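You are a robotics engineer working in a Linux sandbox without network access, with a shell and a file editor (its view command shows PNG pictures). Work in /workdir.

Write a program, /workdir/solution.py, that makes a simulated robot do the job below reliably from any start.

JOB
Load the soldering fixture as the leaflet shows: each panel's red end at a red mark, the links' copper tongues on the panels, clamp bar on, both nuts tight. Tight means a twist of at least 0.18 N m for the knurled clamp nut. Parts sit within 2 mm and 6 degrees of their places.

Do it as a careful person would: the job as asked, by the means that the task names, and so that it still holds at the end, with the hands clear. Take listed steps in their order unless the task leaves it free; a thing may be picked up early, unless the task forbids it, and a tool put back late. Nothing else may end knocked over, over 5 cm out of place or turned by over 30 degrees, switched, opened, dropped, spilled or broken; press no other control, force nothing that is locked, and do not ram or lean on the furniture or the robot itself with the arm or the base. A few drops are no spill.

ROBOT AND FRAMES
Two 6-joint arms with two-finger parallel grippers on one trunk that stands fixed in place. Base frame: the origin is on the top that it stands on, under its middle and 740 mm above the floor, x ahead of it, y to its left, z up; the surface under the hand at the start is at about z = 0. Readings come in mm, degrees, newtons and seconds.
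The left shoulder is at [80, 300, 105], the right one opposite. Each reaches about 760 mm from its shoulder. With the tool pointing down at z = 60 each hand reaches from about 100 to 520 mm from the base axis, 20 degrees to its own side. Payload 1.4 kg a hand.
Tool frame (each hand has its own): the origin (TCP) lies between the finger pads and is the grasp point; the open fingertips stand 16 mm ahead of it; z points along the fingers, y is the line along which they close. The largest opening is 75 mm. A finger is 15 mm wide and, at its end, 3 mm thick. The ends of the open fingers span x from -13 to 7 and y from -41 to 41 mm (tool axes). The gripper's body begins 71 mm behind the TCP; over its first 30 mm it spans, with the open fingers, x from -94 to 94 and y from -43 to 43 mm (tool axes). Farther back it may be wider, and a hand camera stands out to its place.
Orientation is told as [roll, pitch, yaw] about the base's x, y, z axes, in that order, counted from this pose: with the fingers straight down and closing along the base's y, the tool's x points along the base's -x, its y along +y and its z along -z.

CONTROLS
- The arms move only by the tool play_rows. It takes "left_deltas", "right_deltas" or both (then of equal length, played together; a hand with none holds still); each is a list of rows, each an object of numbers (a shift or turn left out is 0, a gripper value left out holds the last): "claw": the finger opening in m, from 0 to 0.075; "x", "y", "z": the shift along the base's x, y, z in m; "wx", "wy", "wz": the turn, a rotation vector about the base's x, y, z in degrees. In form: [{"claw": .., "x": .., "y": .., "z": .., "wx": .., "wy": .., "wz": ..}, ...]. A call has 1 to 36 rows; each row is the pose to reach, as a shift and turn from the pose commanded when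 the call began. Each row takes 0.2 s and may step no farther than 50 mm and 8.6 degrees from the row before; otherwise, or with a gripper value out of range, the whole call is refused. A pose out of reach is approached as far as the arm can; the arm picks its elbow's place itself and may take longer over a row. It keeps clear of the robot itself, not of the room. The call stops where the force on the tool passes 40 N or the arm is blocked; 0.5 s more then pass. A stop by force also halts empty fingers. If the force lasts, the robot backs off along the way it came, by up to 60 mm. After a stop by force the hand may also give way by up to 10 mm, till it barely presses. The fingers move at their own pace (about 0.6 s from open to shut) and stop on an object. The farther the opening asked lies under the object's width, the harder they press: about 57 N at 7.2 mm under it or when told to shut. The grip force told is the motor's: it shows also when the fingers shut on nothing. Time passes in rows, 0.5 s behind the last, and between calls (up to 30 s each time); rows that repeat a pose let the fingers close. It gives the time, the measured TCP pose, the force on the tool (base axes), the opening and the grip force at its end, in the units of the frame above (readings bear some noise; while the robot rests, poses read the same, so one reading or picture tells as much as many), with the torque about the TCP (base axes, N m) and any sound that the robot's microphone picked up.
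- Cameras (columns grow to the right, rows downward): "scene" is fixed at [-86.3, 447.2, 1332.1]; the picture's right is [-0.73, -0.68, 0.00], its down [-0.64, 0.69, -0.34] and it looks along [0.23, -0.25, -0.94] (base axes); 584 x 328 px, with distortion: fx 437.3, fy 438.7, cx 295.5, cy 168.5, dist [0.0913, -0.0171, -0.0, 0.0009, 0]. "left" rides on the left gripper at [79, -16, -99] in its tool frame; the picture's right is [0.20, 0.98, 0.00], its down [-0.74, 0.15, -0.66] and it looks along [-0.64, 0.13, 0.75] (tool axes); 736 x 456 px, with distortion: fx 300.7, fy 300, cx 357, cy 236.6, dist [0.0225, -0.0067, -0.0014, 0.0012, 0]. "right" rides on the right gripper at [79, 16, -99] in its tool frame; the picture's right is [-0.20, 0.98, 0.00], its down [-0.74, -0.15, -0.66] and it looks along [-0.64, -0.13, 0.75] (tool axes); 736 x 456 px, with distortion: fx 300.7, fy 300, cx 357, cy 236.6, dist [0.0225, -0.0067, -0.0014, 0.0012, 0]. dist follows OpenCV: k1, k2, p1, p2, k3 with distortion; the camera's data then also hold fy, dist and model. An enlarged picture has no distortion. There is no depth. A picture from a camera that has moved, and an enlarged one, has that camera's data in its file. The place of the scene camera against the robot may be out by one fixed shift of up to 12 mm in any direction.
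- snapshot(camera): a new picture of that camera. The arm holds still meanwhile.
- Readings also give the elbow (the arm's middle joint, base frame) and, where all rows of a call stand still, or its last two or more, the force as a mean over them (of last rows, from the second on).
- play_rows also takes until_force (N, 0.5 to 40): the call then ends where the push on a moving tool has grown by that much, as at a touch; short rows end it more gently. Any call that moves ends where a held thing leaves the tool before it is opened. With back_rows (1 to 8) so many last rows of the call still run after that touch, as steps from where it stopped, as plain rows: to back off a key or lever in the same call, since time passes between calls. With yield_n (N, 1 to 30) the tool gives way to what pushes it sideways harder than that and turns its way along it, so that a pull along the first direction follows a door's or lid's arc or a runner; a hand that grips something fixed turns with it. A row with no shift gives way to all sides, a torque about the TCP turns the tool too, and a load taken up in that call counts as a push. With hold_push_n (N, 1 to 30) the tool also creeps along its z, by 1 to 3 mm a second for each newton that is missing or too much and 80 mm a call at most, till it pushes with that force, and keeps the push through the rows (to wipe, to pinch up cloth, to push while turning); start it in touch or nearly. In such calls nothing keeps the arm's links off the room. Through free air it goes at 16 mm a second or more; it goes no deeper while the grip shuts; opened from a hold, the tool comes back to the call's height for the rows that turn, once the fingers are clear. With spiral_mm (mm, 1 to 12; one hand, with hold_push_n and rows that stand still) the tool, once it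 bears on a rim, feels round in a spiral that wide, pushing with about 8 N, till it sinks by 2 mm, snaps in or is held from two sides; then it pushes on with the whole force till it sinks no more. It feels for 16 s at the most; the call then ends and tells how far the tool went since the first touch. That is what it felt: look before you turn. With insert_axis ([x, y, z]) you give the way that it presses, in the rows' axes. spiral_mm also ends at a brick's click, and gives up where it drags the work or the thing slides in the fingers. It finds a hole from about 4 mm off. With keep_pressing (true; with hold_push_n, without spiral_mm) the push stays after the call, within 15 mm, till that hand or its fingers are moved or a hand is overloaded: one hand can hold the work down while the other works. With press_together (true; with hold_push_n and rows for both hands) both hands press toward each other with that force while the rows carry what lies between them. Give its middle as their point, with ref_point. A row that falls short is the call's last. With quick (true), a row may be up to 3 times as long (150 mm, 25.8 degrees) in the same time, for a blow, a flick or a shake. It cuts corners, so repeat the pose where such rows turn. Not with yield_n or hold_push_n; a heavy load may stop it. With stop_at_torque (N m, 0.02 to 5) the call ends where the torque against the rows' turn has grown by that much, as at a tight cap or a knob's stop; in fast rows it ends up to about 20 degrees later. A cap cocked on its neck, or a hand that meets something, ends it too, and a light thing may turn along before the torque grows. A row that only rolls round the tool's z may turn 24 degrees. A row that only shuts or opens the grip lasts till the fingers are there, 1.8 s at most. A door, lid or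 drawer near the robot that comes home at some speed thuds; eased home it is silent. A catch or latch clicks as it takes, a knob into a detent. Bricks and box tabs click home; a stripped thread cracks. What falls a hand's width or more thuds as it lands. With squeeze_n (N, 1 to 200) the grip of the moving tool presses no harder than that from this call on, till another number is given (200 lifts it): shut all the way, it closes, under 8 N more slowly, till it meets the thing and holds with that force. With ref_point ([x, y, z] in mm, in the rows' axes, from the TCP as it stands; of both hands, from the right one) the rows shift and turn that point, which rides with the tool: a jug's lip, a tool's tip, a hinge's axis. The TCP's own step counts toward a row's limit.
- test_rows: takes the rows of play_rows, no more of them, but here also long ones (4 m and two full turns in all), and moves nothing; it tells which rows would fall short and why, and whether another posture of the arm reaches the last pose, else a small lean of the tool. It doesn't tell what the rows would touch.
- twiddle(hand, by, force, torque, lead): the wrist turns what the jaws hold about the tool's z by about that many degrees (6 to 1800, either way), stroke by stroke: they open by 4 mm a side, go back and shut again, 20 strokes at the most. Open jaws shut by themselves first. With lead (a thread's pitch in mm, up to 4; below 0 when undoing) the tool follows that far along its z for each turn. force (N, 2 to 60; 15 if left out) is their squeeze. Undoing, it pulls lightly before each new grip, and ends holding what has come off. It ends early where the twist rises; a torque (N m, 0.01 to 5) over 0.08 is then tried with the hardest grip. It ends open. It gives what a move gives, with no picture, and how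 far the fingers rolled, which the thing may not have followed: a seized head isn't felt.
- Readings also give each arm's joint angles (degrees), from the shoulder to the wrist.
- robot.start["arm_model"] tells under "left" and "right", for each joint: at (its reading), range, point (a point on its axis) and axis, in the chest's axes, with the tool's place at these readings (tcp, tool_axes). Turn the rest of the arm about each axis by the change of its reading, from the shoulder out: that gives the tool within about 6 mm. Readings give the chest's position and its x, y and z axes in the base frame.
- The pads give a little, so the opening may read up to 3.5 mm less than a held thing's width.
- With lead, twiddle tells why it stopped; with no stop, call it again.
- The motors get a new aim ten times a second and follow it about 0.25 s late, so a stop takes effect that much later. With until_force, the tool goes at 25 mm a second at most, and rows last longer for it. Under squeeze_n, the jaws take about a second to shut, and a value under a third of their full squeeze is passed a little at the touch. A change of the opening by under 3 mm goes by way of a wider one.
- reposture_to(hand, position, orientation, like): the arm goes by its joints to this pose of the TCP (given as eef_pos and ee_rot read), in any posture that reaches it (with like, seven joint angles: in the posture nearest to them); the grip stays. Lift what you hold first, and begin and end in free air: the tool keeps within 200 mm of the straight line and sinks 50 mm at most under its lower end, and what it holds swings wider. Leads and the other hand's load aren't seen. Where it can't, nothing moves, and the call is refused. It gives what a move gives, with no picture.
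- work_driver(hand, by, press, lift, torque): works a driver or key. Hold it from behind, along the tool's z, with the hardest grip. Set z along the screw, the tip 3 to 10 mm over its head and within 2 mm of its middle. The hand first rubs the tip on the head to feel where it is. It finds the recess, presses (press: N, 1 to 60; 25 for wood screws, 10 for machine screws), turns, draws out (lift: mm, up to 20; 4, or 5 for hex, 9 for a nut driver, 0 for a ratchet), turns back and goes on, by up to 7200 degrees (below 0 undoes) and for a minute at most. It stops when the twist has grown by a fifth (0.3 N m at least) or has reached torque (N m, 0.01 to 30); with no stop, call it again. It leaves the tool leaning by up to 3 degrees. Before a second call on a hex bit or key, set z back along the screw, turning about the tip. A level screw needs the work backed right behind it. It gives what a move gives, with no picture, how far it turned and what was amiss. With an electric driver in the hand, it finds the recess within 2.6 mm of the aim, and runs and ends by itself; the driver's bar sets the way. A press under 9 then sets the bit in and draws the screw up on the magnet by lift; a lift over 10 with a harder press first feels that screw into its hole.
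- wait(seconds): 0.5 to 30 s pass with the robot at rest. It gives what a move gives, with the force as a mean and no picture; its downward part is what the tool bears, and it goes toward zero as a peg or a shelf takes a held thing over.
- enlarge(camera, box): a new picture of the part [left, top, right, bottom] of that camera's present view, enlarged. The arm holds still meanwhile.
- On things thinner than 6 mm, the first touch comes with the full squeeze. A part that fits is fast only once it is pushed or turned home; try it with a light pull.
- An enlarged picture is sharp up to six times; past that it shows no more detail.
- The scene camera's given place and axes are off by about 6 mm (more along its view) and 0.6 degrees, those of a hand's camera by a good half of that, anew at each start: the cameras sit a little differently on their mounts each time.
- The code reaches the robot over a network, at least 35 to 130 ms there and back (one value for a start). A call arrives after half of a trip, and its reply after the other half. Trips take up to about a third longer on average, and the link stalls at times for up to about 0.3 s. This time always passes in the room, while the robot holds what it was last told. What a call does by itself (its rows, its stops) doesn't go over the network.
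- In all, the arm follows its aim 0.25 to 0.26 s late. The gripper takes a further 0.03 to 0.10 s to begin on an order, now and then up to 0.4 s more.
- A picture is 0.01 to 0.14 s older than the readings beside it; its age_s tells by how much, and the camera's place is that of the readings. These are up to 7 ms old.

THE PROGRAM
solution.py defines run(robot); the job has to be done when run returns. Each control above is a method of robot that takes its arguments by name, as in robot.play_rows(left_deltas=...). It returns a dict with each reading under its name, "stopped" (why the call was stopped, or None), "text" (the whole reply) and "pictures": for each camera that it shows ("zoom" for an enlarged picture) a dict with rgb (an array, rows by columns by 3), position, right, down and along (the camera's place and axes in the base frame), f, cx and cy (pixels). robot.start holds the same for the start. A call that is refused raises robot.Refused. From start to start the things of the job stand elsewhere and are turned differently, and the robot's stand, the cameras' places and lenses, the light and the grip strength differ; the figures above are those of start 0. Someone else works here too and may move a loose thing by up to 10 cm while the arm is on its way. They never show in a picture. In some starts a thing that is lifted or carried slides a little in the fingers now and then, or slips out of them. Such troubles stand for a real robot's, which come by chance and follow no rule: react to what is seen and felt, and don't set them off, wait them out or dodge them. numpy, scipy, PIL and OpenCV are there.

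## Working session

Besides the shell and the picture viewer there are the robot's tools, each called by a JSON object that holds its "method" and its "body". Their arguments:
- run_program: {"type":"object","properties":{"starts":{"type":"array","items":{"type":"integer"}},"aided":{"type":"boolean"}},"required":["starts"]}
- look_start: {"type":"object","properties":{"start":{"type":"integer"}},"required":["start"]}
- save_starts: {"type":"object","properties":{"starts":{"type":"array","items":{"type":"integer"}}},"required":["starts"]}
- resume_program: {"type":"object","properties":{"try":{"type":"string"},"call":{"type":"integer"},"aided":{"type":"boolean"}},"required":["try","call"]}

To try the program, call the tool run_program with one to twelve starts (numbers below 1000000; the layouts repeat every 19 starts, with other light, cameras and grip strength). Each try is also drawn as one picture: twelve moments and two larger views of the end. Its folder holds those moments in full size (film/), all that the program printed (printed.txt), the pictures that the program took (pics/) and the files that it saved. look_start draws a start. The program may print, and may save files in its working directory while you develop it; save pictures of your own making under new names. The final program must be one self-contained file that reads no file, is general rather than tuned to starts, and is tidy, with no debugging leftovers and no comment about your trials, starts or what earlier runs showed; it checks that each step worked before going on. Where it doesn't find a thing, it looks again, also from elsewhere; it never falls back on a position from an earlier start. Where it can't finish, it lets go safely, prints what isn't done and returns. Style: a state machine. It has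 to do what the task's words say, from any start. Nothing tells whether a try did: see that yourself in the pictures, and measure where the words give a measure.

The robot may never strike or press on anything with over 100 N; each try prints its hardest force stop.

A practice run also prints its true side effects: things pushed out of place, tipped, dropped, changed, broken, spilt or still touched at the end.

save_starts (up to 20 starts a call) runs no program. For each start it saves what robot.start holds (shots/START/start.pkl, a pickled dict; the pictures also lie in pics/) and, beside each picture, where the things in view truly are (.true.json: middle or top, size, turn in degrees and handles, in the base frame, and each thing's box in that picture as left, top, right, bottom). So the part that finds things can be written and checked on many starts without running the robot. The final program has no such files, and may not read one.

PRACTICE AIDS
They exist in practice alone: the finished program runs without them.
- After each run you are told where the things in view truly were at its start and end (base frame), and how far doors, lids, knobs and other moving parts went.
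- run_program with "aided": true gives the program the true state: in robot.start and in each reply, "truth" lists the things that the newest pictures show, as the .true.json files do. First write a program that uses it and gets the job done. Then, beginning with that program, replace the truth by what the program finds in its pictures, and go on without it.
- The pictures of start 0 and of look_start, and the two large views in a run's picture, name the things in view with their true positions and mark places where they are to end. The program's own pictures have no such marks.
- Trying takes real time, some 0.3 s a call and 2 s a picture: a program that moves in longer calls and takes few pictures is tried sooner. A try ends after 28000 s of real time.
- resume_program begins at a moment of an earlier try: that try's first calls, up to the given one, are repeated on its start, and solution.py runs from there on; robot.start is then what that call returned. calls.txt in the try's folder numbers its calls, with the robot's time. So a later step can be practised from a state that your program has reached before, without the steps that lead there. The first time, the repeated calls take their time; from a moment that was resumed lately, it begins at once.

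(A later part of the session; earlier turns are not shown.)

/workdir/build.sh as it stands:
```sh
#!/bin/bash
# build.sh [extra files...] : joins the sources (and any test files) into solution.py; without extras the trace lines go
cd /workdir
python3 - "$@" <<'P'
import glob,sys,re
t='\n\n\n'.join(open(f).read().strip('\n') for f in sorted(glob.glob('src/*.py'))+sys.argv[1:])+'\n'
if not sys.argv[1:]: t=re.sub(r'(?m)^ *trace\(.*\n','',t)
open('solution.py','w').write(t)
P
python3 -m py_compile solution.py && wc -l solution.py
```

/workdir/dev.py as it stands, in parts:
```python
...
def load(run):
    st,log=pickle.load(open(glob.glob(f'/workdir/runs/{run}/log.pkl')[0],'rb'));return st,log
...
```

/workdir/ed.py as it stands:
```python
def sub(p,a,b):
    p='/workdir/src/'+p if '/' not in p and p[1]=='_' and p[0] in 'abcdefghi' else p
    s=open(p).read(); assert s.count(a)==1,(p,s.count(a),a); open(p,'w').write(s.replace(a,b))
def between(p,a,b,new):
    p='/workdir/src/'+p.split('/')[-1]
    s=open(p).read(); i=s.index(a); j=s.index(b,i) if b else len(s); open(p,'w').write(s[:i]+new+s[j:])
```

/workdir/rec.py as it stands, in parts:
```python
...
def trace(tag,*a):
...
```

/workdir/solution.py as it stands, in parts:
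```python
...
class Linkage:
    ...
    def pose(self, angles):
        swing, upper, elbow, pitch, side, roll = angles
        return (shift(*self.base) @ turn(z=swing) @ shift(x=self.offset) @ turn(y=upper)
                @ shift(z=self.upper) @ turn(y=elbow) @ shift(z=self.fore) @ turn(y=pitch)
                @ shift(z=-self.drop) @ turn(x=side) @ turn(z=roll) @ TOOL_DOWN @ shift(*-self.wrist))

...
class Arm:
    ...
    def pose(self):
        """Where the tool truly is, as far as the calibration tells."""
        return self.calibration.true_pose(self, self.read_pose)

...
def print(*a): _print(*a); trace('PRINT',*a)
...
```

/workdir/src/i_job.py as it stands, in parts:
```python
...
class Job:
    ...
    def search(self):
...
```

```bash
cd /workdir && sed -n 1,75p src/g_bench.py; cat rec.py | head -80
```

```text
# ----------------------------------------------------------------------------------------------
# What is known of the bench: the fixture, its places, the loose parts and the free table.
# ----------------------------------------------------------------------------------------------

GRID = 10.0
TABLE_CELLS = np.moveaxis(np.mgrid[0:560:GRID, -820:820:GRID, 0:1], 0, -1)[:, :, 0]


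@dataclasses.dataclass(eq=False)
class Place:
    name: str
    kind: Kind
    pose: np.ndarray     # in the fixture's frame
    filled: bool = False
    screwing_arm: Arm = None     # once its nut is on the thread
    play: np.ndarray = dataclasses.field(default_factory=shift)     # how its part sits in it
    setbacks: int = 0

    def home(self, fixture, part):
        """Of the poses in which a part fills this place, the one nearest to the part's own."""
        if self.kind is NUTS:
            return fixture @ self.pose @ turn(z=yaw_of(inverse(fixture) @ part))
        return min((fixture @ self.pose @ turn(z=twin) for twin in self.kind.twins),
                   key=lambda pose: length(difference(pose, part)))

    def error(self, fixture, part):
        return difference(inverse(self.home(fixture, part)) @ part, np.eye(4))

    def offset(self, fixture, part):
        """How far a part's ends or holes are to the side of where they belong."""
        error = self.error(fixture, part)
        return length(error[:2]) + self.kind.span * math.radians(abs(error[5]))

    def holds(self, fixture, part, slack=0.0):
        error = self.error(fixture, part)
        return length(error[:2]) < 1.7 + slack and -4 < error[2] < 1.6 + slack and length(error[3:]) < 3 + slack


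@dataclasses.dataclass(eq=False)
class Part:
    kind: Kind
    pose: np.ndarray     # in the base frame
    merit: float = 0.0
    rim: np.ndarray = ()     # points of the tray's rim close by
    jammed: bool = False     # on that rim


def leaflet_places():
    """The places in the leaflet's order; a panel's +x end is red, a link's tongues point along +y."""
    places = [Place(f"panel {i + 1}", PANELS, shift(0, NEST_Y[i], PAD_TOP) @ turn(z=90 - 90 * MARK_SIDE[i]))
              for i in (0, 2, 4, 1, 3)]
    places += [Place(f"link between panels {i + 1} and {i + 2}", LINKS,
                     shift(-MARK_SIDE[i] * PIN_X, NEST_Y[i] - 29, PLATE_TOP) @ turn(z=-90 * MARK_SIDE[i]))
               for i in (0, 2, 1, 3)]
    places.append(Place("clamp bar", BARS, shift(z=BAR_SEAT) @ turn(z=90)))
    return places + [Place(f"nut beside panel {n}", NUTS, shift(0, y, NUT_SEAT))
                     for n, y in ((1, STUD_Y), (5, -STUD_Y))]


class Bench:
    def __init__(self):
        self.calibration = Calibration()
        self.places = leaflet_places()
        self.parts = []
        self.assembly = FIXTURE
        self.bare = np.zeros(TABLE_CELLS.shape[:2], bool)

    @property
    def fixture(self):
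        return self.calibration.fixture()

    def loose(self, kind):
        return [part for part in self.parts if part.kind is kind]

    def open_places(self, kind):
# ---- development recorder ----
import pickle as _pickle, time as _time, os as _os
class _Rec:
    def __init__(s,robot):
        s._r=robot; s.start=robot.start; s.Refused=robot.Refused; s.log=[]; s.n=0
    def __getattr__(s,name):
        def f(**k):
            s.n+=1
            o=getattr(s._r,name)(**k)
            o2=dict(o); o2['pictures']={c:{**p,'rgb':cv2.imencode('.png',p['rgb'])[1]} for c,p in o.get('pictures',{}).items()}
            s.log.append([name,{},k,o2,[]])
            if o.get('stopped'): trace('  stopped',name,o['stopped'])
            for line in o.get('text','').splitlines():
                if 'sound' in line.lower() or 'heard' in line.lower(): trace('  SOUND',line[:200])
            return o
        return f
_look=Arm.look
def _look2(self,*a,**k):
    v=_look(self,*a,**k); v.n=len(self.robot.log)-1
    self.robot.log[-1][1].update(pose=v.pose,mount=self.mount,opening=self.opening,side=self.side); return v
Arm.look=_look2
_locate=locate
_SH={'FIXTURE':FIXTURE,'PANEL':PANEL,'LINK':LINK,'BAR':BAR,'NUT':NUT}
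def _nm(sh): return next((k for k,v in _SH.items() if v is sh),sh.solids)
def locate(view,shape,guesses,doubt,others=(),*a,**k):
    f=_locate(view,shape,guesses,doubt,others,*a,**k)
    if f is not None: f.args=(_nm(shape),guesses,doubt,[(_nm(s),p) for s,p in others],a,k)
    return f
def _p(T): return '(%.1f %.1f %.1f y%.1f t%.1f)'%(*T[:3,3],yaw_of(T),tilt_of(T))
_CK={}
def trace(tag,*a):
    if tag=='reach' and not a[0]: return
    if tag=='STATE':
        job,state=a; b=job.bench; c=b.calibration; a=(state.name,)
        if state.name in ('CHOOSE','CARRY','LOOSEN','SEAT','TIGHTEN','INSPECT'):
            class P(_pickle.Pickler):
                def persistent_id(s,o):
                    if o is REC: return 'REC'
                    if isinstance(o,Kind): return 'K%d'%KINDS.index(o)
                    if isinstance(o,(View,Shape)): return 'V'
                    if isinstance(o,type) and globals().get(o.__name__) is o: return 'C'+o.__name__
            import io; f=io.BytesIO(); P(f).dump(job); _CK[REC.n]=(state.name,f.getvalue())
        if _CFG.get('stop') and eval(_CFG['stop'],globals(),dict(job=job,state=state,filled=sum(p.filled for p in b.places))): raise _Stop()
    out=[]
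    if a and isinstance(a[0],View):
        v,fit=a[:2]
        if hasattr(v,'n') and fit is not None: REC.log[v.n][4].append((tag,fit.pose,getattr(fit,'args',None),v.pose))
        out.append('v%d'%getattr(v,'n',-1)); a=a[1:]
    for x in a:
        if isinstance(x,Fit): out.append('%s sh%.2f n%d m%.0f'%(_p(x.world) if hasattr(x,'world') else '',x.share,x.count,x.merit))
        elif isinstance(x,Plan): out.append('%s %s->%s lean%.0f %s c%.0f'%(x.arm.side,_p(x.part.pose),_p(x.goal),tilt_of(x.grasp@TOOL_DOWN),x.direct,x.cost))
        elif isinstance(x,np.ndarray) and x.shape==(4,4):
            out.append('d'+str(difference(inverse(x)@a[0].world,np.eye(4)).round(1)) if isinstance(a[0],Fit) else _p(x))
        elif isinstance(x,np.ndarray): out.append(str(x.round(1)))
        elif isinstance(x,float): out.append('%.2f'%x)
        else: out.append(str(x))
    _TR.write('%d %s %s\n'%(REC.n,tag,' '.join(' '.join(out).split()))); _TR.flush()
_print=print
def print(*a): _print(*a); trace('PRINT',*a)
class _Stop(BaseException): pass
def _run_from(job,state): job.state=state; job.run()
Job.run_from=_run_from
_run=run
def run(robot):
    global REC,_TR,_CFG
    np.set_printoptions(precision=2,suppress=True,linewidth=200)
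    REC=_Rec(robot); t=_time.time(); _TR=open('trace.txt','w'); _CFG=globals().get('CFG',{})
    try:
        if _CFG.get('resume'):
            class U(_pickle.Unpickler):
                def persistent_load(s,i): return REC if i=='REC' else KINDS[int(i[1:])] if i[0]=='K' else None if i=='V' else globals()[i[1:]]
            import io; opts=[]
            for d,n in (_CFG['resume'] if isinstance(_CFG['resume'],list) else [_CFG['resume']]):
                state,blob=_pickle.load(open(f'/workdir/runs/{d}/ck.pkl','rb'))[n]; job=U(io.BytesIO(blob)).load()
                opts.append((sum(length(np.subtract(job.arm.readings[k],robot.start[k])) for k in ('left_eef_pos','right_eef_pos')),d,n,state,job))
            _,d,n,state,job=min(opts,key=lambda o:o[0])
            st=_pickle.load(open(f'/workdir/runs/{d}/start.pkl','rb')); REC.start=st; REC.n=n
            for p in job.bench.places: p.play=getattr(p,'play',np.eye(4))
            job.bench.update_assembly()
            for arm in job.arms: arm.lens=View(st['pictures'][arm.side])
```

```bash
cd /workdir && grep -n "class Kind" -A48 src/d_find.py; sed -n 316,334p src/i_job.py; python3 - <<'P'
import pickle,io,numpy as np,importlib.util
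src=open('solution.py').read()
g={'__name__':'sol'}
import sys,types
m=types.ModuleType('sol'); sys.modules['sol']=m; exec(src,m.__dict__); g=m.__dict__
ck=pickle.load(open('runs/069_start101/ck.pkl','rb'))
class U(pickle.Unpickler):
    def persistent_load(s,i): return None if i=='REC' else g['KINDS'][int(i[1:])] if i[0]=='K' else None if i=='V' else g[i[1:]]
np.set_printoptions(precision=1,suppress=True)
for n in (320,386):
    job=U(io.BytesIO(ck[n][1])).load()
    T=job.place.pose@g['inverse'](job.held)
    print(n,ck[n][0]); print(g['apply'](T,[(4.7,0,16),(-4.1,0,16),(6.6,0,14.5),(-6.3,0,14.5),(5.9,0,4),(-16.2,0,4),(-29.3,0,-10)])-(0,87,0))
P
```

```text
134:class Kind:
135-    """A sort of part: how it looks, how it is held and how it goes into its place."""
136-    name: str
137-    shape: Shape
138-    guesses: object      # gives, for a view, lists of poses at which one may lie
139-    doubt: tuple         # how far off such a guess may be
140-    width: float         # between the fingers
141-    opening: float       # of the fingers as they come down round it
142-    tip_height: float    # of the fingertips over its underside, in the grip
143-    leans: tuple         # at which the hand may hold it
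144-    asides: tuple        # how far from its middle
145-    squeeze: float
146-    entry: float         # how far over its seat it first meets a guide, pin or stud
147-    drop: float          # how far it may be left to slide down by itself, if the hand gets no lower
148-    span: float          # from its middle to what has to line up with the fixture
149-    tolerance: float     # how well it has to be lined up before it is lowered
150-    twins: tuple         # turns about z after which it is the same
151-
152-    @property
153-    def height(self):
154-        return self.shape.corners[:, 2].max()
155-
156-    @property
157-    def middle(self):
158-        return self.shape.solids[0][0].mean(axis=0)
159-
160-    @property
161-    def radius(self):
162-        return np.linalg.norm(self.shape.corners[:, :2], axis=1).max()
163-
164-    def doubt_of(self, pose):
165-        """The height and tilt of a part that leans on something are less sure."""
166-        slant = 0 if self.has_fallen(pose) else tilt_of(pose)
167-        return np.maximum(self.doubt, slant * np.array([0, 0, 0.15, 0.5, 0.5, 0]))
168-
169-    def has_fallen(self, pose):
170-        return tilt_of(pose) > {LINKS: 30, NUTS: 45}.get(self, 180)
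171-
172-    def either_way(self, pose):
173-        """The pose, and the one turned end for end if that is a different one."""
174-        middle = apply(pose, self.middle)
175-        return [pose] if 180 in self.twins else [pose, shift(*middle) @ turn(z=180) @ shift(*-middle) @ pose
176-                                                 if self.has_fallen(pose) else pose @ turn(z=180)]
177-
178-    def gap(self, pose, other):
179-        """How far apart the middles of two such parts are, seen from above."""
180-        return length((apply(pose, self.middle) - apply(other, self.middle))[:2])
181-
182-    def find(self, view, expected, upset):
            arm.move(shift(z=-3) @ goal)
        trace("at grasp", difference(goal, arm.pose), arm.force)
        arm.set_opening(0, squeeze_n=kind.squeeze)
        trace("closed", arm.opening, difference(goal, arm.pose), arm.force, arm.readings[arm.side + "_finger_force"])
        self.held = inverse(grasp)
        if not self.holding():
            raise Setback("the fingers did not close on the part")
        if kind is LINKS:
            arm.move(goal @ shift(z=-17), pace=6)
            after = arm.look(place_of(part.pose))
            part.jammed = tray_follows(before, after, part.pose, arm.pose @ self.held, suspected=part.jammed)
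        if part.jammed:
            arm.move(goal, pace=4)
            self.let_go()
            self.place.setbacks += 2
            return State.CHOOSE
        return State.CARRY

    def holding(self):
320 SEAT
[[39.7 20.  22.7]
 [39.7 11.5 24.8]
 [39.7 22.2 23.7]
 [39.7  9.7 26.8]
 [39.7 24.1 34. ]
 [39.7  2.6 39.4]
 [39.7 -6.7 56.1]]
386 CARRY
[[39.5 21.5 18.7]
 [39.5 12.9 20.8]
 [39.4 23.7 19.8]
 [39.5 11.1 22.8]
 [39.5 25.4 30.1]
 [39.5  3.9 35.3]
 [39.6 -5.6 51.9]]
```

```bash
cd /workdir && sed -n 200,216p src/d_find.py; grep -n "def settle" -A22 src/f_arm.py; grep -n "def move" -A32 src/f_arm.py
```

```text
                found.append(fit)
        return found


PANELS = Kind("panel", PANEL, panel_guesses, doubt=(10, 10, 8, 3, 3, 10),
              width=36, opening=50, tip_height=-2.5, leans=(0, -14, 14, -23, 23), asides=(0,), squeeze=25,
              entry=GUIDE_TOP - PAD_TOP, drop=3.8, span=25, tolerance=1.3, twins=(0,))
LINKS = Kind("link", LINK, link_guesses, doubt=(10, 10, 8, 3, 3, 10),
             width=12, opening=28, tip_height=11, leans=(0, -14, 14, 28), asides=(0, -14, 14), squeeze=40,
             entry=GUIDE_TOP - PLATE_TOP, drop=7, span=18, tolerance=0.9, twins=(0,))
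BARS = Kind("clamp bar", BAR, bar_guesses, doubt=(10, 10, 2, 1, 1, 10),
            width=20, opening=36, tip_height=3, leans=(0, -14, 14), asides=(0,), squeeze=200,
            entry=STUD_TOP - COLLAR_TOP, drop=4, span=STUD_Y, tolerance=1.1, twins=(0, 180))
NUTS = Kind("nut", NUT, nut_guesses, doubt=(10, 10, 8, 10, 10, 10),
            width=27.5, opening=43, tip_height=5, leans=(0, 14, 25), asides=(0,), squeeze=30,
            entry=8, drop=1.3, span=0, tolerance=0.7, twins=tuple(range(0, 360, 15)))
KINDS = PANELS, LINKS, BARS, NUTS
210:    def settle(self, goal, tolerance):
211-        """Corrects what friction leaves over, until the readings say that the goal is reached."""
212-        for _ in range(3):
213-            error = difference(goal, self.pose)
214-            if max(length(error[:2]), abs(error[2]) / 1.5, length(error[3:]) / 1.5) < tolerance:
215-                return
216-            self.move(goal, pace=15)
217-
218-    def look(self, at=None, zoom=1.6):
219-        """A view from the hand's camera: all of it, or enlarged round a point of the base frame."""
220-        camera = self.pose @ self.mount
221-        if at is None:
222-            view = View(self.call("snapshot", camera=self.side)["pictures"][self.side])
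223-        else:
224-            area = self.lens.area(apply(inverse(camera), at), zoom)
225-            view = View(self.call("enlarge", camera=self.side, box=area)["pictures"]["zoom"])
226-        view.pose = camera
227-        view.fingers = [(finger_shape(round(self.opening) + 0.01), inverse(self.mount))]
228-        return view
229-
230-    def fit_mount(self, view):
231-        """Finds how the camera sits on the gripper from the open fingers' outline."""
232-        fit = Fit(view, finger_shape(FULL_OPENING), inverse(self.given_mount), (4, 4, 4, 0.2, 0.2, 0.2),
134:    def move(self, goal, opening=None, pace=40.0):
135-        """Goes to a true pose, by at most pace mm a row."""
136-        start, end = self.read_pose, self.as_read(goal)
137-        rough = self.way(start, end, np.linspace(0, 1, 9))
138-        steps = np.array([difference(b, a) for a, b in zip(rough, rough[1:])]).reshape(-1, 2, 3)
139-        count = math.ceil(8 * (np.linalg.norm(steps, axis=2) / (pace, 7.5)).max() + 1e-6)
140-        sizes = np.ones(count) if count < 3 else np.r_[0.5, np.ones(count - 1), 0.5, 0.2]
141-        poses = self.way(start, end, np.cumsum(sizes) / sizes.sum())
142-        while poses:
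143-            batch, poses = poses[:22], poses[22:]
144-            self.play([difference(pose, start) for pose in batch], opening)
145-            start, opening = batch[-1], None
146-
147-    def follow(self, poses, opening=None):
148-        """Goes through true poses, one a row."""
149-        if poses:
150-            self.play(steps_along(self.read_pose, map(self.as_read, poses)), opening, quick=True)
151-
152-    @contextlib.contextmanager
153-    def pressing(self, push):
154-        """Gives a function that takes the hand to a pose while it pushes down with about that force."""
155-        aim, lead = self.pose, np.zeros(3)
156-
157-        def aim_at(pose):
158-            nonlocal aim
159-            step, aim = difference(self.as_read(pose), self.as_read(aim)), pose
160-            self.play([step / 2, step], quick=True)
161-
162-        def press_to(pose):
163-            behind = difference(aim, self.pose)[:2] - lead[:2]
164-            lead[:] = np.clip(lead + 0.6 * np.r_[behind, self.force[2] - push], (-12, -12, -40), (12, 12, 0))
165-            aim_at(shift(*lead) @ pose)
166-
```

```bash
cd /workdir && for d in runs/068_* runs/069_* runs/060_* runs/059_*; do grep -h "at grasp" $d/trace.txt | sed "s|^|$d |"; done | python3 -c "
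import sys,re
import numpy as np
r=[]
for l in sys.stdin:
    v=[float(x) for x in re.search(r'\[(.*?)\]',l).group(1).split()]
    r.append((v[2],l.strip()))
r.sort()
print(len(r)); print(np.percentile([a for a,_ in r],[0,1,5,25,50,75,95,99,100]))
for a,l in r[-8:]+r[:5]: print(l)
"
```

```text
565
[-1.7   -1.6   -1.2   -0.1    0.5    1.2    1.9    3.172  5.4  ]
runs/069_start111 147 at grasp [-1. 0.5 2.9 0.4 -0.2 0.1] [-2.2 -5.1 -2.2]
runs/068_start88 130 at grasp [ 0.9 1.9 3.1 0.5 -0.3 0.3] [-0.5 -3.4 -1. ]
runs/068_start87 609 at grasp [ 0.8 -0.4 3.3 -0.1 -0.3 -0.1] [-1.8 -0.2 0.4]
runs/059_start71 92 at grasp [ 0.4 0.1 3.5 0.2 0.1 -0.2] [-1.4 -3.8 -1.1]
runs/068_start89 482 at grasp [ 0.7 0.4 3.5 0.1 -0.3 0.1] [-0.9 0.5 -0.6]
runs/068_start86 139 at grasp [ 0.1 0.3 4.3 0.2 -0.3 0.2] [ 0.5 1.5 -0.2]
runs/059_start67 127 at grasp [ 1.1 0.7 4.4 0.2 0.1 -0.1] [-0.2 -1.2 -0.4]
runs/069_start101 314 at grasp [-0.3 0.5 5.4 -0.1 -0.1 0.1] [ 0.9 -4.1 0.9]
runs/059_start73 93 at grasp [ 0.3 -0.8 -1.7 -0.6 0.1 0.2] [ 0.5 -0.2 1.5]
runs/060_start100 267 at grasp [ 0. -0.7 -1.7 0.1 -0.1 -0.1] [-0.1 -1.6 0.6]
runs/069_start98 459 at grasp [ 1.1 -0.1 -1.7 -0. 0.2 -0. ] [-0.4 0.8 0.8]
runs/059_start70 803 at grasp [ 0.1 -0.1 -1.6 -0.2 0.3 -0.1] [ 0.8 -1.1 1. ]
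runs/059_start73 183 at grasp [-0.4 0.5 -1.6 0.5 0.4 0.1] [-0.5 0.9 0.9]
```

```bash
cd /workdir && python3 - <<'P'
import glob,re,numpy as np
res=[]
for d in sorted(glob.glob('runs/0[4-6]*')):
    try: L=open(d+'/trace.txt').read().splitlines()
    except: continue
    kind=None;last=None
    for i,l in enumerate(L):
        w=l.split()
        if len(w)<2: continue
        if w[1]=='plan': kind=w[2]
        if w[1]=='push': last=[float(x) for x in re.search(r'\[(.*?)\]',l).group(1).split()]
        if w[1]=='verify' and kind=='link' and last:
            m=re.search(r'd\[(.*?)\]',l)
            res.append((last[2],d,m and m.group(1))); last=None
res.sort(key=lambda r:r[0])
print(len(res),np.percentile([r[0] for r in res],[5,50,75,90,95,99]))
for r in res[-14:]: print(r)
P
```

```text
287 [-0.4    0.3    0.6    3.2    4.3    5.756]
(4.5, 'runs/052_start25', '-0.1 0.1 0.1 0. -0.1 -0.1')
(4.5, 'runs/052_start37', '-0.1 -0.4 -0.3 0.3 -0.3 0.2')
(4.5, 'runs/053_start63', '-0.1 0.2 0. -0.1 0. -0.3')
(4.6, 'runs/053_start57', ' 0.1 -0.3 -0.1 0. 0.1 -0.2')
(4.8, 'runs/060_start82', '-0. -0.3 0.1 0.2 0.1 0.2')
(4.8, 'runs/069_start120', '-0. -0.3 -0.5 0. 0.4 -0.5')
(4.9, 'runs/044_start28', '-0. -0. -0.2 0.1 -0.1 0.2')
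(5.0, 'runs/069_start101', ' 0.1 -0.1 -0.5 0.1 0.4 0.1')
(5.0, 'runs/069_start104', ' 0.3 -0.1 -0. -0.3 0.4 0.3')
(5.6, 'runs/069_start96', ' 0.5 -0.3 0.2 0.1 0. 0.4')
(5.7, 'runs/068_start94', ' 0.1 0.1 -0.5 -0.1 0.3 0.1')
(6.1, 'runs/060_start100', ' 0.1 -0.2 0.6 -0.1 -0.2 -0.2')
(6.2, 'runs/053_start46', ' 0.4 0. 0.5 -0.1 0.8 0.1')
(7.0, 'runs/059_start66', ' 0.1 -0.5 -0.1 0.4 0.1 -0.1')
```

```bash
cd /workdir && python3 - <<'P'
from ed import *
sub('src/d_find.py','drop=7, span=18','drop=9, span=18')
P
./build.sh && grep -n "trace\|pickle\|open(\|truth\|CFG" solution.py; awk 'length>120' solution.py | wc -l; python3 -m pyflakes solution.py 2>&1 | head; sed -n 1,400p solution.py
```

```text
2100 solution.py
0
python3.13: No module named pyflakes
"""Loads a soldering fixture with five panels, four links, a clamp bar and two knurled nuts.

The arms' readings are too coarse for the fixture's guides, so everything is measured with the hand
cameras: models of the things are fitted to the edges in a picture, and a held part is steered by
where it and the fixture show in the same picture. The class Job, at the end, is the state machine.
"""

import contextlib
import dataclasses
import enum
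import functools
import itertools
import math
import re

import cv2
import numpy as np
from scipy.optimize import linear_sum_assignment
from scipy.spatial import ConvexHull
from scipy.spatial.transform import Rotation

# ----------------------------------------------------------------------------------------------
# Geometry. Poses are 4 x 4 matrices in mm; angles are in degrees.
# ----------------------------------------------------------------------------------------------

UP = np.array([0.0, 0.0, 1.0])
TOOL_DOWN = np.diag([-1.0, 1.0, -1.0, 1.0])


def shift(x=0.0, y=0.0, z=0.0):
    pose = np.eye(4)
    pose[:3, 3] = x, y, z
    return pose


def turn(x=0.0, y=0.0, z=0.0):
    pose = np.eye(4)
    pose[:3, :3] = cv2.Rodrigues(np.radians(np.array([x, y, z], float)))[0]
    return pose


def inverse(pose):
    result = np.eye(4)
    result[:3, :3] = pose[:3, :3].T
    result[:3, 3] = -pose[:3, :3].T @ pose[:3, 3]
    return result


def apply(pose, points):
    return np.asarray(points, float) @ pose[:3, :3].T + pose[:3, 3]


def place_of(pose):
    return pose[:3, 3].copy()


def at_height(pose, height):
    return shift(z=height - pose[2, 3]) @ pose


def rotation_vector(matrix):
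    return Rotation.from_matrix(matrix[:3, :3]).as_rotvec(degrees=True)


def difference(goal, pose):
    """The shift and the turn, in the parent's axes, that take pose to goal."""
    return np.r_[goal[:3, 3] - pose[:3, 3], rotation_vector(goal[:3, :3] @ pose[:3, :3].T)]


def moved(pose, step):
    """The pose after a shift and a turn about its own origin, both in the parent's axes."""
    result = turn(*step[3:]) @ pose
    result[:3, 3] = pose[:3, 3] + step[:3]
    return result


def steps_along(start, poses):
    """Each pose's difference from the start, with the turn counted on past half a circle."""
    steps = [np.zeros(6)]
    for pose in poses:
        step = difference(pose, start)
        other_way = np.r_[step[:3], step[3:] - 360 * unit(step[3:])]
        steps.append(min(step, other_way, key=lambda option: length(option - steps[-1])))
    return steps[1:]


def yaw_of(pose):
    return math.degrees(math.atan2(pose[1, 0] - pose[0, 1], pose[0, 0] + pose[1, 1]))


def tilt_of(pose):
    return math.degrees(math.acos(np.clip(pose[2, 2], -1, 1)))


def level(pose, height):
    return shift(*pose[:2, 3], height) @ turn(z=yaw_of(pose))


def length(vector):
    return float(np.linalg.norm(vector))


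def unit(vectors):
    return vectors / np.maximum(np.linalg.norm(vectors, axis=-1, keepdims=True), 1e-12)


# ----------------------------------------------------------------------------------------------
# Shapes: things made of coloured convex solids, and their outlines in a picture.
# ----------------------------------------------------------------------------------------------

NOTHING, PLATE, DARK, SHADED, RED, BLUE, CELL, WOOD, COPPER, STRIP, HOLE, STEEL, FINGER, PALM, MAT = range(15)
BRASS = WOOD     # they look alike


def contrast_table():
    """For two materials: the mix of a view's layers that is larger on the first."""
    table = np.zeros((MAT + 1, MAT + 1, 5), np.float32)
    red, green, blue, greenness, warmth = np.eye(5)
    brightness = 0.4 * (red + green + blue)
    pairs = [
        (RED, (NOTHING, PLATE, DARK, SHADED, CELL, BLUE, STEEL, MAT, WOOD, COPPER, HOLE), red - green),
        (BLUE, (NOTHING, PLATE, DARK, SHADED, MAT, STEEL, WOOD), blue - 0.3 * red - 0.7 * green),
        (BLUE, (CELL,), 1.6 * (green - red)),
        (BLUE, (HOLE,), blue),
        (WOOD, (PLATE, STEEL), 3 * (green - blue)),
        (WOOD, (DARK, SHADED, CELL), 2.2 * (green - blue)),
        (WOOD, (MAT,), 1.2 * (red - blue)),
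        (WOOD, (NOTHING,), 800 * warmth),
        (WOOD, (HOLE,), brightness),
        (WOOD, (STRIP,), 1.5 * green - 0.9 * red),
        (COPPER, (NOTHING, DARK, SHADED, CELL, MAT), 500 * warmth + 0.3 * brightness),
        (COPPER, (PLATE,), 900 * warmth),
        (COPPER, (WOOD,), red - green),
        (CELL, (DARK, SHADED), 1.2 * (blue - red)),
        (PLATE, (DARK,), brightness),
        (PLATE, (MAT,), -900 * greenness),
        (MAT, (DARK,), brightness),
        (NOTHING, (DARK, FINGER), brightness),
    ]
    for first, others, mix in pairs:
        for second in others:
            table[first, second] = mix
            table[second, first] = np.negative(mix)
    return table


CONTRAST = contrast_table()


def box(x0, x1, y0, y1, z0, z1):
    return np.array(list(itertools.product((x0, x1), (y0, y1), (z0, z1))), float)


def cylinder(x, y, radius, z0, z1, sides=20):
    angles = np.arange(sides) * 2 * np.pi / sides
    radius *= 1 + (np.pi / sides) ** 2 / 3
    return np.array([(x + radius * np.cos(a), y + radius * np.sin(a), z)
                     for z in (z0, z1) for a in angles])


class Shape:
    """A list of (corners, material) solids, prepared for ray casting and outline finding."""

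    def __init__(self, solids):
        self.solids = solids
        self.materials = np.array([material for _, material in solids])
        self.corners = np.vstack([corners for corners, _ in solids])
        planes, first_planes, edges, offset = [], [], [], 0
        for number, (corners, _) in enumerate(solids):
            hull = ConvexHull(corners)
            _, keep, face = np.unique(hull.equations.round(4) + 0.0, axis=0,
                                      return_index=True, return_inverse=True)
            face = face.ravel() + len(planes)
            for one, neighbours in enumerate(hull.neighbors):
                for other in neighbours:
                    if face[one] < face[other]:
                        ends = np.intersect1d(hull.simplices[one], hull.simplices[other]) + offset
                        edges.append((*ends, face[one], face[other], number))
            first_planes.append(len(planes))
            planes.extend(hull.equations[keep])
            offset += len(corners)
        self.planes, self.first_planes, self.edges = map(np.array, (planes, first_planes, edges))

    def cast(self, pose, rays):
        """Depth and material that the camera's rays meet, with the shape at this pose before it."""
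        eye = place_of(inverse(pose))
        slope = (self.planes[:, :3] @ pose[:3, :3].T).astype(np.float32) @ rays.T.astype(np.float32)
        slope[slope == 0] = 1e-9
        depth = -(self.planes[:, :3] @ eye + self.planes[:, 3]).astype(np.float32)[:, None] / slope
        enter = np.maximum.reduceat(np.where(slope < 0, depth, -np.inf), self.first_planes)
        leave = np.minimum.reduceat(np.where(slope > 0, depth, np.inf), self.first_planes)
        enter[(enter >= leave) | (enter <= 0)] = np.inf
        nearest = enter.min(axis=0)
        return nearest, np.where(np.isfinite(nearest), self.materials[enter.argmin(axis=0)], NOTHING)

    def distance(self, points):
        """Roughly how far the nearest of these points (own frame) is outside the shape."""
        heights = self.planes[:, :3] @ points.T + self.planes[:, 3:]
        return float(np.maximum.reduceat(heights, self.first_planes).min())

    def rim_samples(self, pose, spacing):
        """Points on the solids' silhouettes, as (corner, corner, share of the way, material)."""
        facing = self.planes[:, :3] @ place_of(inverse(pose)) + self.planes[:, 3] > 0
        corners = apply(pose, self.corners)
        edges = self.edges[facing[self.edges[:, 2]] != facing[self.edges[:, 3]]]
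        start, end = corners[edges[:, 0]], corners[edges[:, 1]]
        angle = np.linalg.norm(unit(start) - unit(end), axis=1)
        counts = np.minimum(np.floor(angle / spacing + 0.85), 160).astype(int)
        shares = np.concatenate([(np.arange(n) + 0.5) / max(n, 1) for n in counts])
        edges = np.repeat(edges, counts, axis=0)
        return edges[:, 0], edges[:, 1], shares, self.materials[edges[:, 4]]


class View:
    """A picture without distortion, and the camera's pose as the robot reads it."""

    def __init__(self, picture):
        self.f, self.centre = picture["f"], np.array([picture["cx"], picture["cy"]])
        rgb = np.ascontiguousarray(picture["rgb"])
        if picture.get("dist") is not None:
            lens = np.array([[self.f, 0, self.centre[0]], [0, self.f, self.centre[1]], [0, 0, 1]])
            true_lens = lens.copy()
            true_lens[1, 1] = picture["fy"]
            rgb = cv2.undistort(rgb, true_lens, np.array(picture["dist"], float), None, lens)
        self.rgb = cv2.GaussianBlur(rgb.astype(np.float32), (0, 0), 0.8)
        red, green, blue = np.moveaxis(self.rgb + 10, -1, 0)
        self.layers = np.dstack([self.rgb, green / (red + green + blue), (red - blue) / (red + green + blue + 300)])
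        self.size = np.array(rgb.shape[1::-1])
        axes = np.column_stack([picture["right"], picture["down"], picture["along"]])
        self.read_pose = shift(*picture["position"]) @ turn(*rotation_vector(axes))
        self.pose, self.fingers = self.read_pose, []

    def project(self, points):
        return points[..., :2] / np.maximum(points[..., 2:], 1.0) * self.f + self.centre

    def rays(self, pixels):
        flat = (np.asarray(pixels, float) - self.centre) / self.f
        return np.concatenate([flat, np.ones(flat.shape[:-1] + (1,))], axis=-1)

    def inside(self, pixels, margin=0):
        return np.all((pixels >= margin) & (pixels <= self.size - 1 - margin), axis=-1)

    def area(self, point, zoom):
        """The box to enlarge, so as to see a point of the camera's frame that many times larger."""
        half = self.size / zoom / 2
        middle = np.clip(self.project(point), half, self.size - half)
        return [int(value) for value in (*(middle - half), *(middle + half))]

    def pixels(self, points):
        return self.project(apply(inverse(self.pose), points))

    def ground(self, pixels, height):
        """The points of the base frame at this height that show at these pixels."""
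        rays, eye = self.rays(pixels) @ self.pose[:3, :3].T, place_of(self.pose)
        return eye + rays * (height - eye[2]) / np.minimum(rays[..., 2:], -1e-3)

    def paint(self):
        return paint_of(self.rgb)

    def colours(self, pixels):
        pixels = pixels.astype(np.float32)
        return cv2.remap(self.layers, pixels[..., 0], pixels[..., 1], cv2.INTER_LINEAR,
                         borderMode=cv2.BORDER_REPLICATE)


def paint_of(colours):
    """Names the material of each colour, where the colour alone tells it."""
    rgb = colours[..., :3]
    r, g, b = np.moveaxis(rgb, -1, 0)
    bluish = (b - r > 0.2 * b + 8) & (b > g + 4)
    tests = {
        RED: (r - g > 35) & (g - b < 0.25 * (r - g)),
        WOOD: (r - b > 0.14 * r + 4) & (r > g - 3) & (g - b > 0.55 * (r - b)),
        BLUE: bluish & (g - r > 0.36 * (b - r)),
        CELL: bluish,
        MAT: (g - r > 0.12 * g + 3) & (g - b > 0.04 * g),
        DARK: (r + g + b < 330) & (np.ptp(rgb, axis=-1) < 16),
    }
    return np.select(list(tests.values()), list(tests), NOTHING).astype(np.uint8)


def cast_all(scene, rays):
    depth, material = np.full(len(rays), np.inf), np.full(len(rays), NOTHING)
    for shape, pose in scene:
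        new_depth, new_material = shape.cast(pose, rays)
        material = np.where(new_depth < depth, new_material, material)
        depth = np.minimum(depth, new_depth)
    return depth, material


class Outline:
    """Those points of a shape's outline that show in a view as an edge between two colours."""

    def __init__(self, view, shape, pose, others=(), spacing=7.0):
        first, second, shares, own = shape.rim_samples(pose, spacing / view.f)
        self.along = unit(shape.corners[second] - shape.corners[first])
        self.points = shape.corners[first] + shares[:, None] * (shape.corners[second] - shape.corners[first])
        pixels, normals = self.project(view, pose)
        shown = view.inside(pixels, 4) & (apply(pose, self.points)[:, 2] > 20) & (own != STEEL)
        self.keep(shown)
        pixels, normals, own = pixels[shown], normals[shown], own[shown]
        self.mix = np.zeros((0, CONTRAST.shape[2]), np.float32)
        if not len(pixels):
            return
        probes = np.vstack([pixels + normals * step for step in (0.4, -0.4, 2.5, -2.5)])
        depth, material = cast_all([(shape, pose), *others], view.rays(probes))
        depth, material = depth.reshape(4, -1), material.reshape(4, -1)
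        mix = CONTRAST[material[0], material[1]]
        shown = ((depth[:2].max(axis=0) > apply(pose, self.points)[:, 2] - 1.0) & mix.any(axis=1)
                 & (material[0] == material[2]) & (material[1] == material[3])
                 & (material[:2] == own).any(axis=0))
        self.keep(shown)
        self.mix = mix[shown]

    def __len__(self):
        return len(self.points)

    def keep(self, chosen):
        self.points, self.along = self.points[chosen], self.along[chosen]

    def project(self, view, pose):
        pixels = view.project(apply(pose, self.points))
        tangents = unit(view.project(apply(pose, self.points + 0.1 * self.along)) - pixels)
        return pixels, tangents[:, ::-1] * (1, -1)

    def best_shifts(self, view, pose, shifts, width):
        """Up to three distinct shifts (camera axes) that lay the outline well on edges, and how well."""
        normals = self.project(view, pose)[1] * width
        pixels = view.project(apply(pose, self.points) + shifts[:, None])
        step = np.sum((view.colours(pixels + normals) - view.colours(pixels - normals)) * self.mix, axis=2)
        merits, best = np.tanh(step / 40).mean(axis=1), []
        for i in np.argsort(-merits)[:30]:
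            if all(length(shifts[i] - other) > 4 for other, _ in best):
                best.append((shifts[i], merits[i]))
        return best[:3]

    def search(self, view, pose, reach):
        """Looks across the outline for the edges: where they are, their normals, which were found."""
        pixels, normals = self.project(view, pose)
        steps = np.arange(-reach - 2, reach + 3)
        line = pixels[:, None] + normals[:, None] * steps[:, None]
        side = 1.5 * normals[:, None, ::-1] * (1, -1)
        colours = (view.colours(line - side) + view.colours(line) + view.colours(line + side)) / 3
        profile = np.einsum("nsc,nc->ns", colours, self.mix)
        slope = (profile[:, 2:] - profile[:, :-2]) / 2
        before, peak, after = slope[:, :-2], slope[:, 1:-1], slope[:, 2:]
        nearness = 1 - 0.5 * (steps[2:-2] / reach) ** 2
        merit = np.where((peak >= before) & (peak >= after), peak, 0) * nearness
        best = np.arange(len(merit)), merit.argmax(axis=1)
        bend = np.maximum(2 * peak[best] - before[best] - after[best], 1e-6)
        offset = best[1] - reach + np.clip((after[best] - before[best]) / (2 * bend), -0.5, 0.5)
        return pixels + normals * offset[:, None], normals, merit[best] > 3.0


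class Fit:
    """A shape's pose before the camera, adjusted until its outline lies on the picture's edges.

    doubt: how far the guess may be off, as a shift along and a turn about the shape's own axes.
    Afterwards, count and share tell how much of the outline lies on edges, and spread the doubt that is left.
    """

    def __init__(self, view, shape, guess, doubt, others=(), reaches=(14, 8, 4, 3), start=None,
                 spacing=7.0):
        self.pose = guess if start is None else start
        self.share, self.count, self.merit, self.spread = 0.0, 0, -math.inf, np.array(doubt, float)
        firmness = np.diag(1 / np.square(doubt, dtype=float))
        for reach in reaches:
            outline = Outline(view, shape, self.pose, others, spacing)
            if len(outline) < 6:
                return
            for _ in range(2):
                edges, normals, found = outline.search(view, self.pose, reach)
                for softness in np.geomspace(reach / 2, max(reach / 6, 0.6), 4):
                    self._step(view, outline.points[found], edges[found], normals[found],
                               softness, guess, firmness)
        edges, normals, found = outline.search(view, self.pose, 3)
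        misses = np.sum((edges - outline.project(view, self.pose)[0]) * normals, axis=1)
        matched = found & (np.abs(misses) < 1.5)
        self.count, self.share = int(matched.sum()), matched.mean()
        surprise = np.sum((difference(inverse(guess) @ self.pose, np.eye(4)) / doubt) ** 2)
        self.merit = self.count - 2.0 * (len(outline) - self.count) - surprise

    def _step(self, view, points, edges, normals, softness, guess, firmness):
        seen = apply(self.pose, points)
        misses = np.sum((edges - view.project(seen)) * normals, axis=1)
        pull = np.column_stack([normals, -np.sum(normals * seen[:, :2], axis=1) / seen[:, 2]])
        pull = pull * view.f / seen[:, 2:] @ self.pose[:3, :3]
        jacobian = np.hstack([pull, np.radians(np.cross(points, pull))])
        weights = 0.5 / (1 + (misses / softness) ** 2) ** 2
        to_guess = difference(inverse(self.pose) @ guess, np.eye(4))
        covariance = np.linalg.inv(jacobian.T * weights @ jacobian + firmness)
        step = covariance @ (jacobian.T * weights @ misses + firmness @ to_guess)
        self.pose = self.pose @ moved(np.eye(4), step)
        self.spread = np.sqrt(np.diag(covariance))


# ----------------------------------------------------------------------------------------------
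# The things of the job. Each frame has its origin in the middle of the underside, with z up.
# ----------------------------------------------------------------------------------------------
```

```bash
cd /workdir && python3 - <<'P'
import ast,collections,re
src=open('solution.py').read(); t=ast.parse(src)
loads=collections.Counter(n.id for n in ast.walk(t) if isinstance(n,ast.Name) and isinstance(n.ctx,ast.Load))
attrs=collections.Counter(n.attr for n in ast.walk(t) if isinstance(n,ast.Attribute) and isinstance(n.ctx,ast.Load))
for n in t.body:
    names=[]
    if isinstance(n,(ast.FunctionDef,ast.ClassDef)): names=[n.name]
    elif isinstance(n,ast.Assign): names=[x.id for tg in n.targets for x in ast.walk(tg) if isinstance(x,ast.Name)]
    elif isinstance(n,(ast.Import,ast.ImportFrom)): names=[a.asname or a.name for a in n.names]
    for k in names:
        if not loads[k]: print('unused global',k)
for c in ast.walk(t):
    if isinstance(c,ast.ClassDef):
        for f in c.body:
            if isinstance(f,ast.FunctionDef) and not attrs[f.name] and not f.name.startswith('__') and not attrs[f.name.upper()]: print('unused method',c.name,f.name)
    if isinstance(c,ast.FunctionDef):
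        st={n.id for n in ast.walk(c) if isinstance(n,ast.Name) and isinstance(n.ctx,ast.Store)}|{a.arg for a in c.args.args}
        ld={n.id for n in ast.walk(c) if isinstance(n,ast.Name) and isinstance(n.ctx,ast.Load)}
        u=st-ld-{'_','self'}
        if u: print('unused local',c.name,u)
sa={n.attr for n in ast.walk(t) if isinstance(n,ast.Attribute) and isinstance(n.ctx,ast.Store)}
print('unused attrs',[a for a in sa if not attrs[a]])
print([l.strip() for l in src.splitlines() if re.search(r'#.*|""".*',l) and re.search(r'\b(start \d|trial|run \d|earlier|layout|tried|debug|TODO)\b',l)])
P
md5sum solution.py; cp solution.py final_070.py
```

```text
unused global run
unused attrs []
[]
53b671f481dea171de4534fa1843647f  solution.py
```

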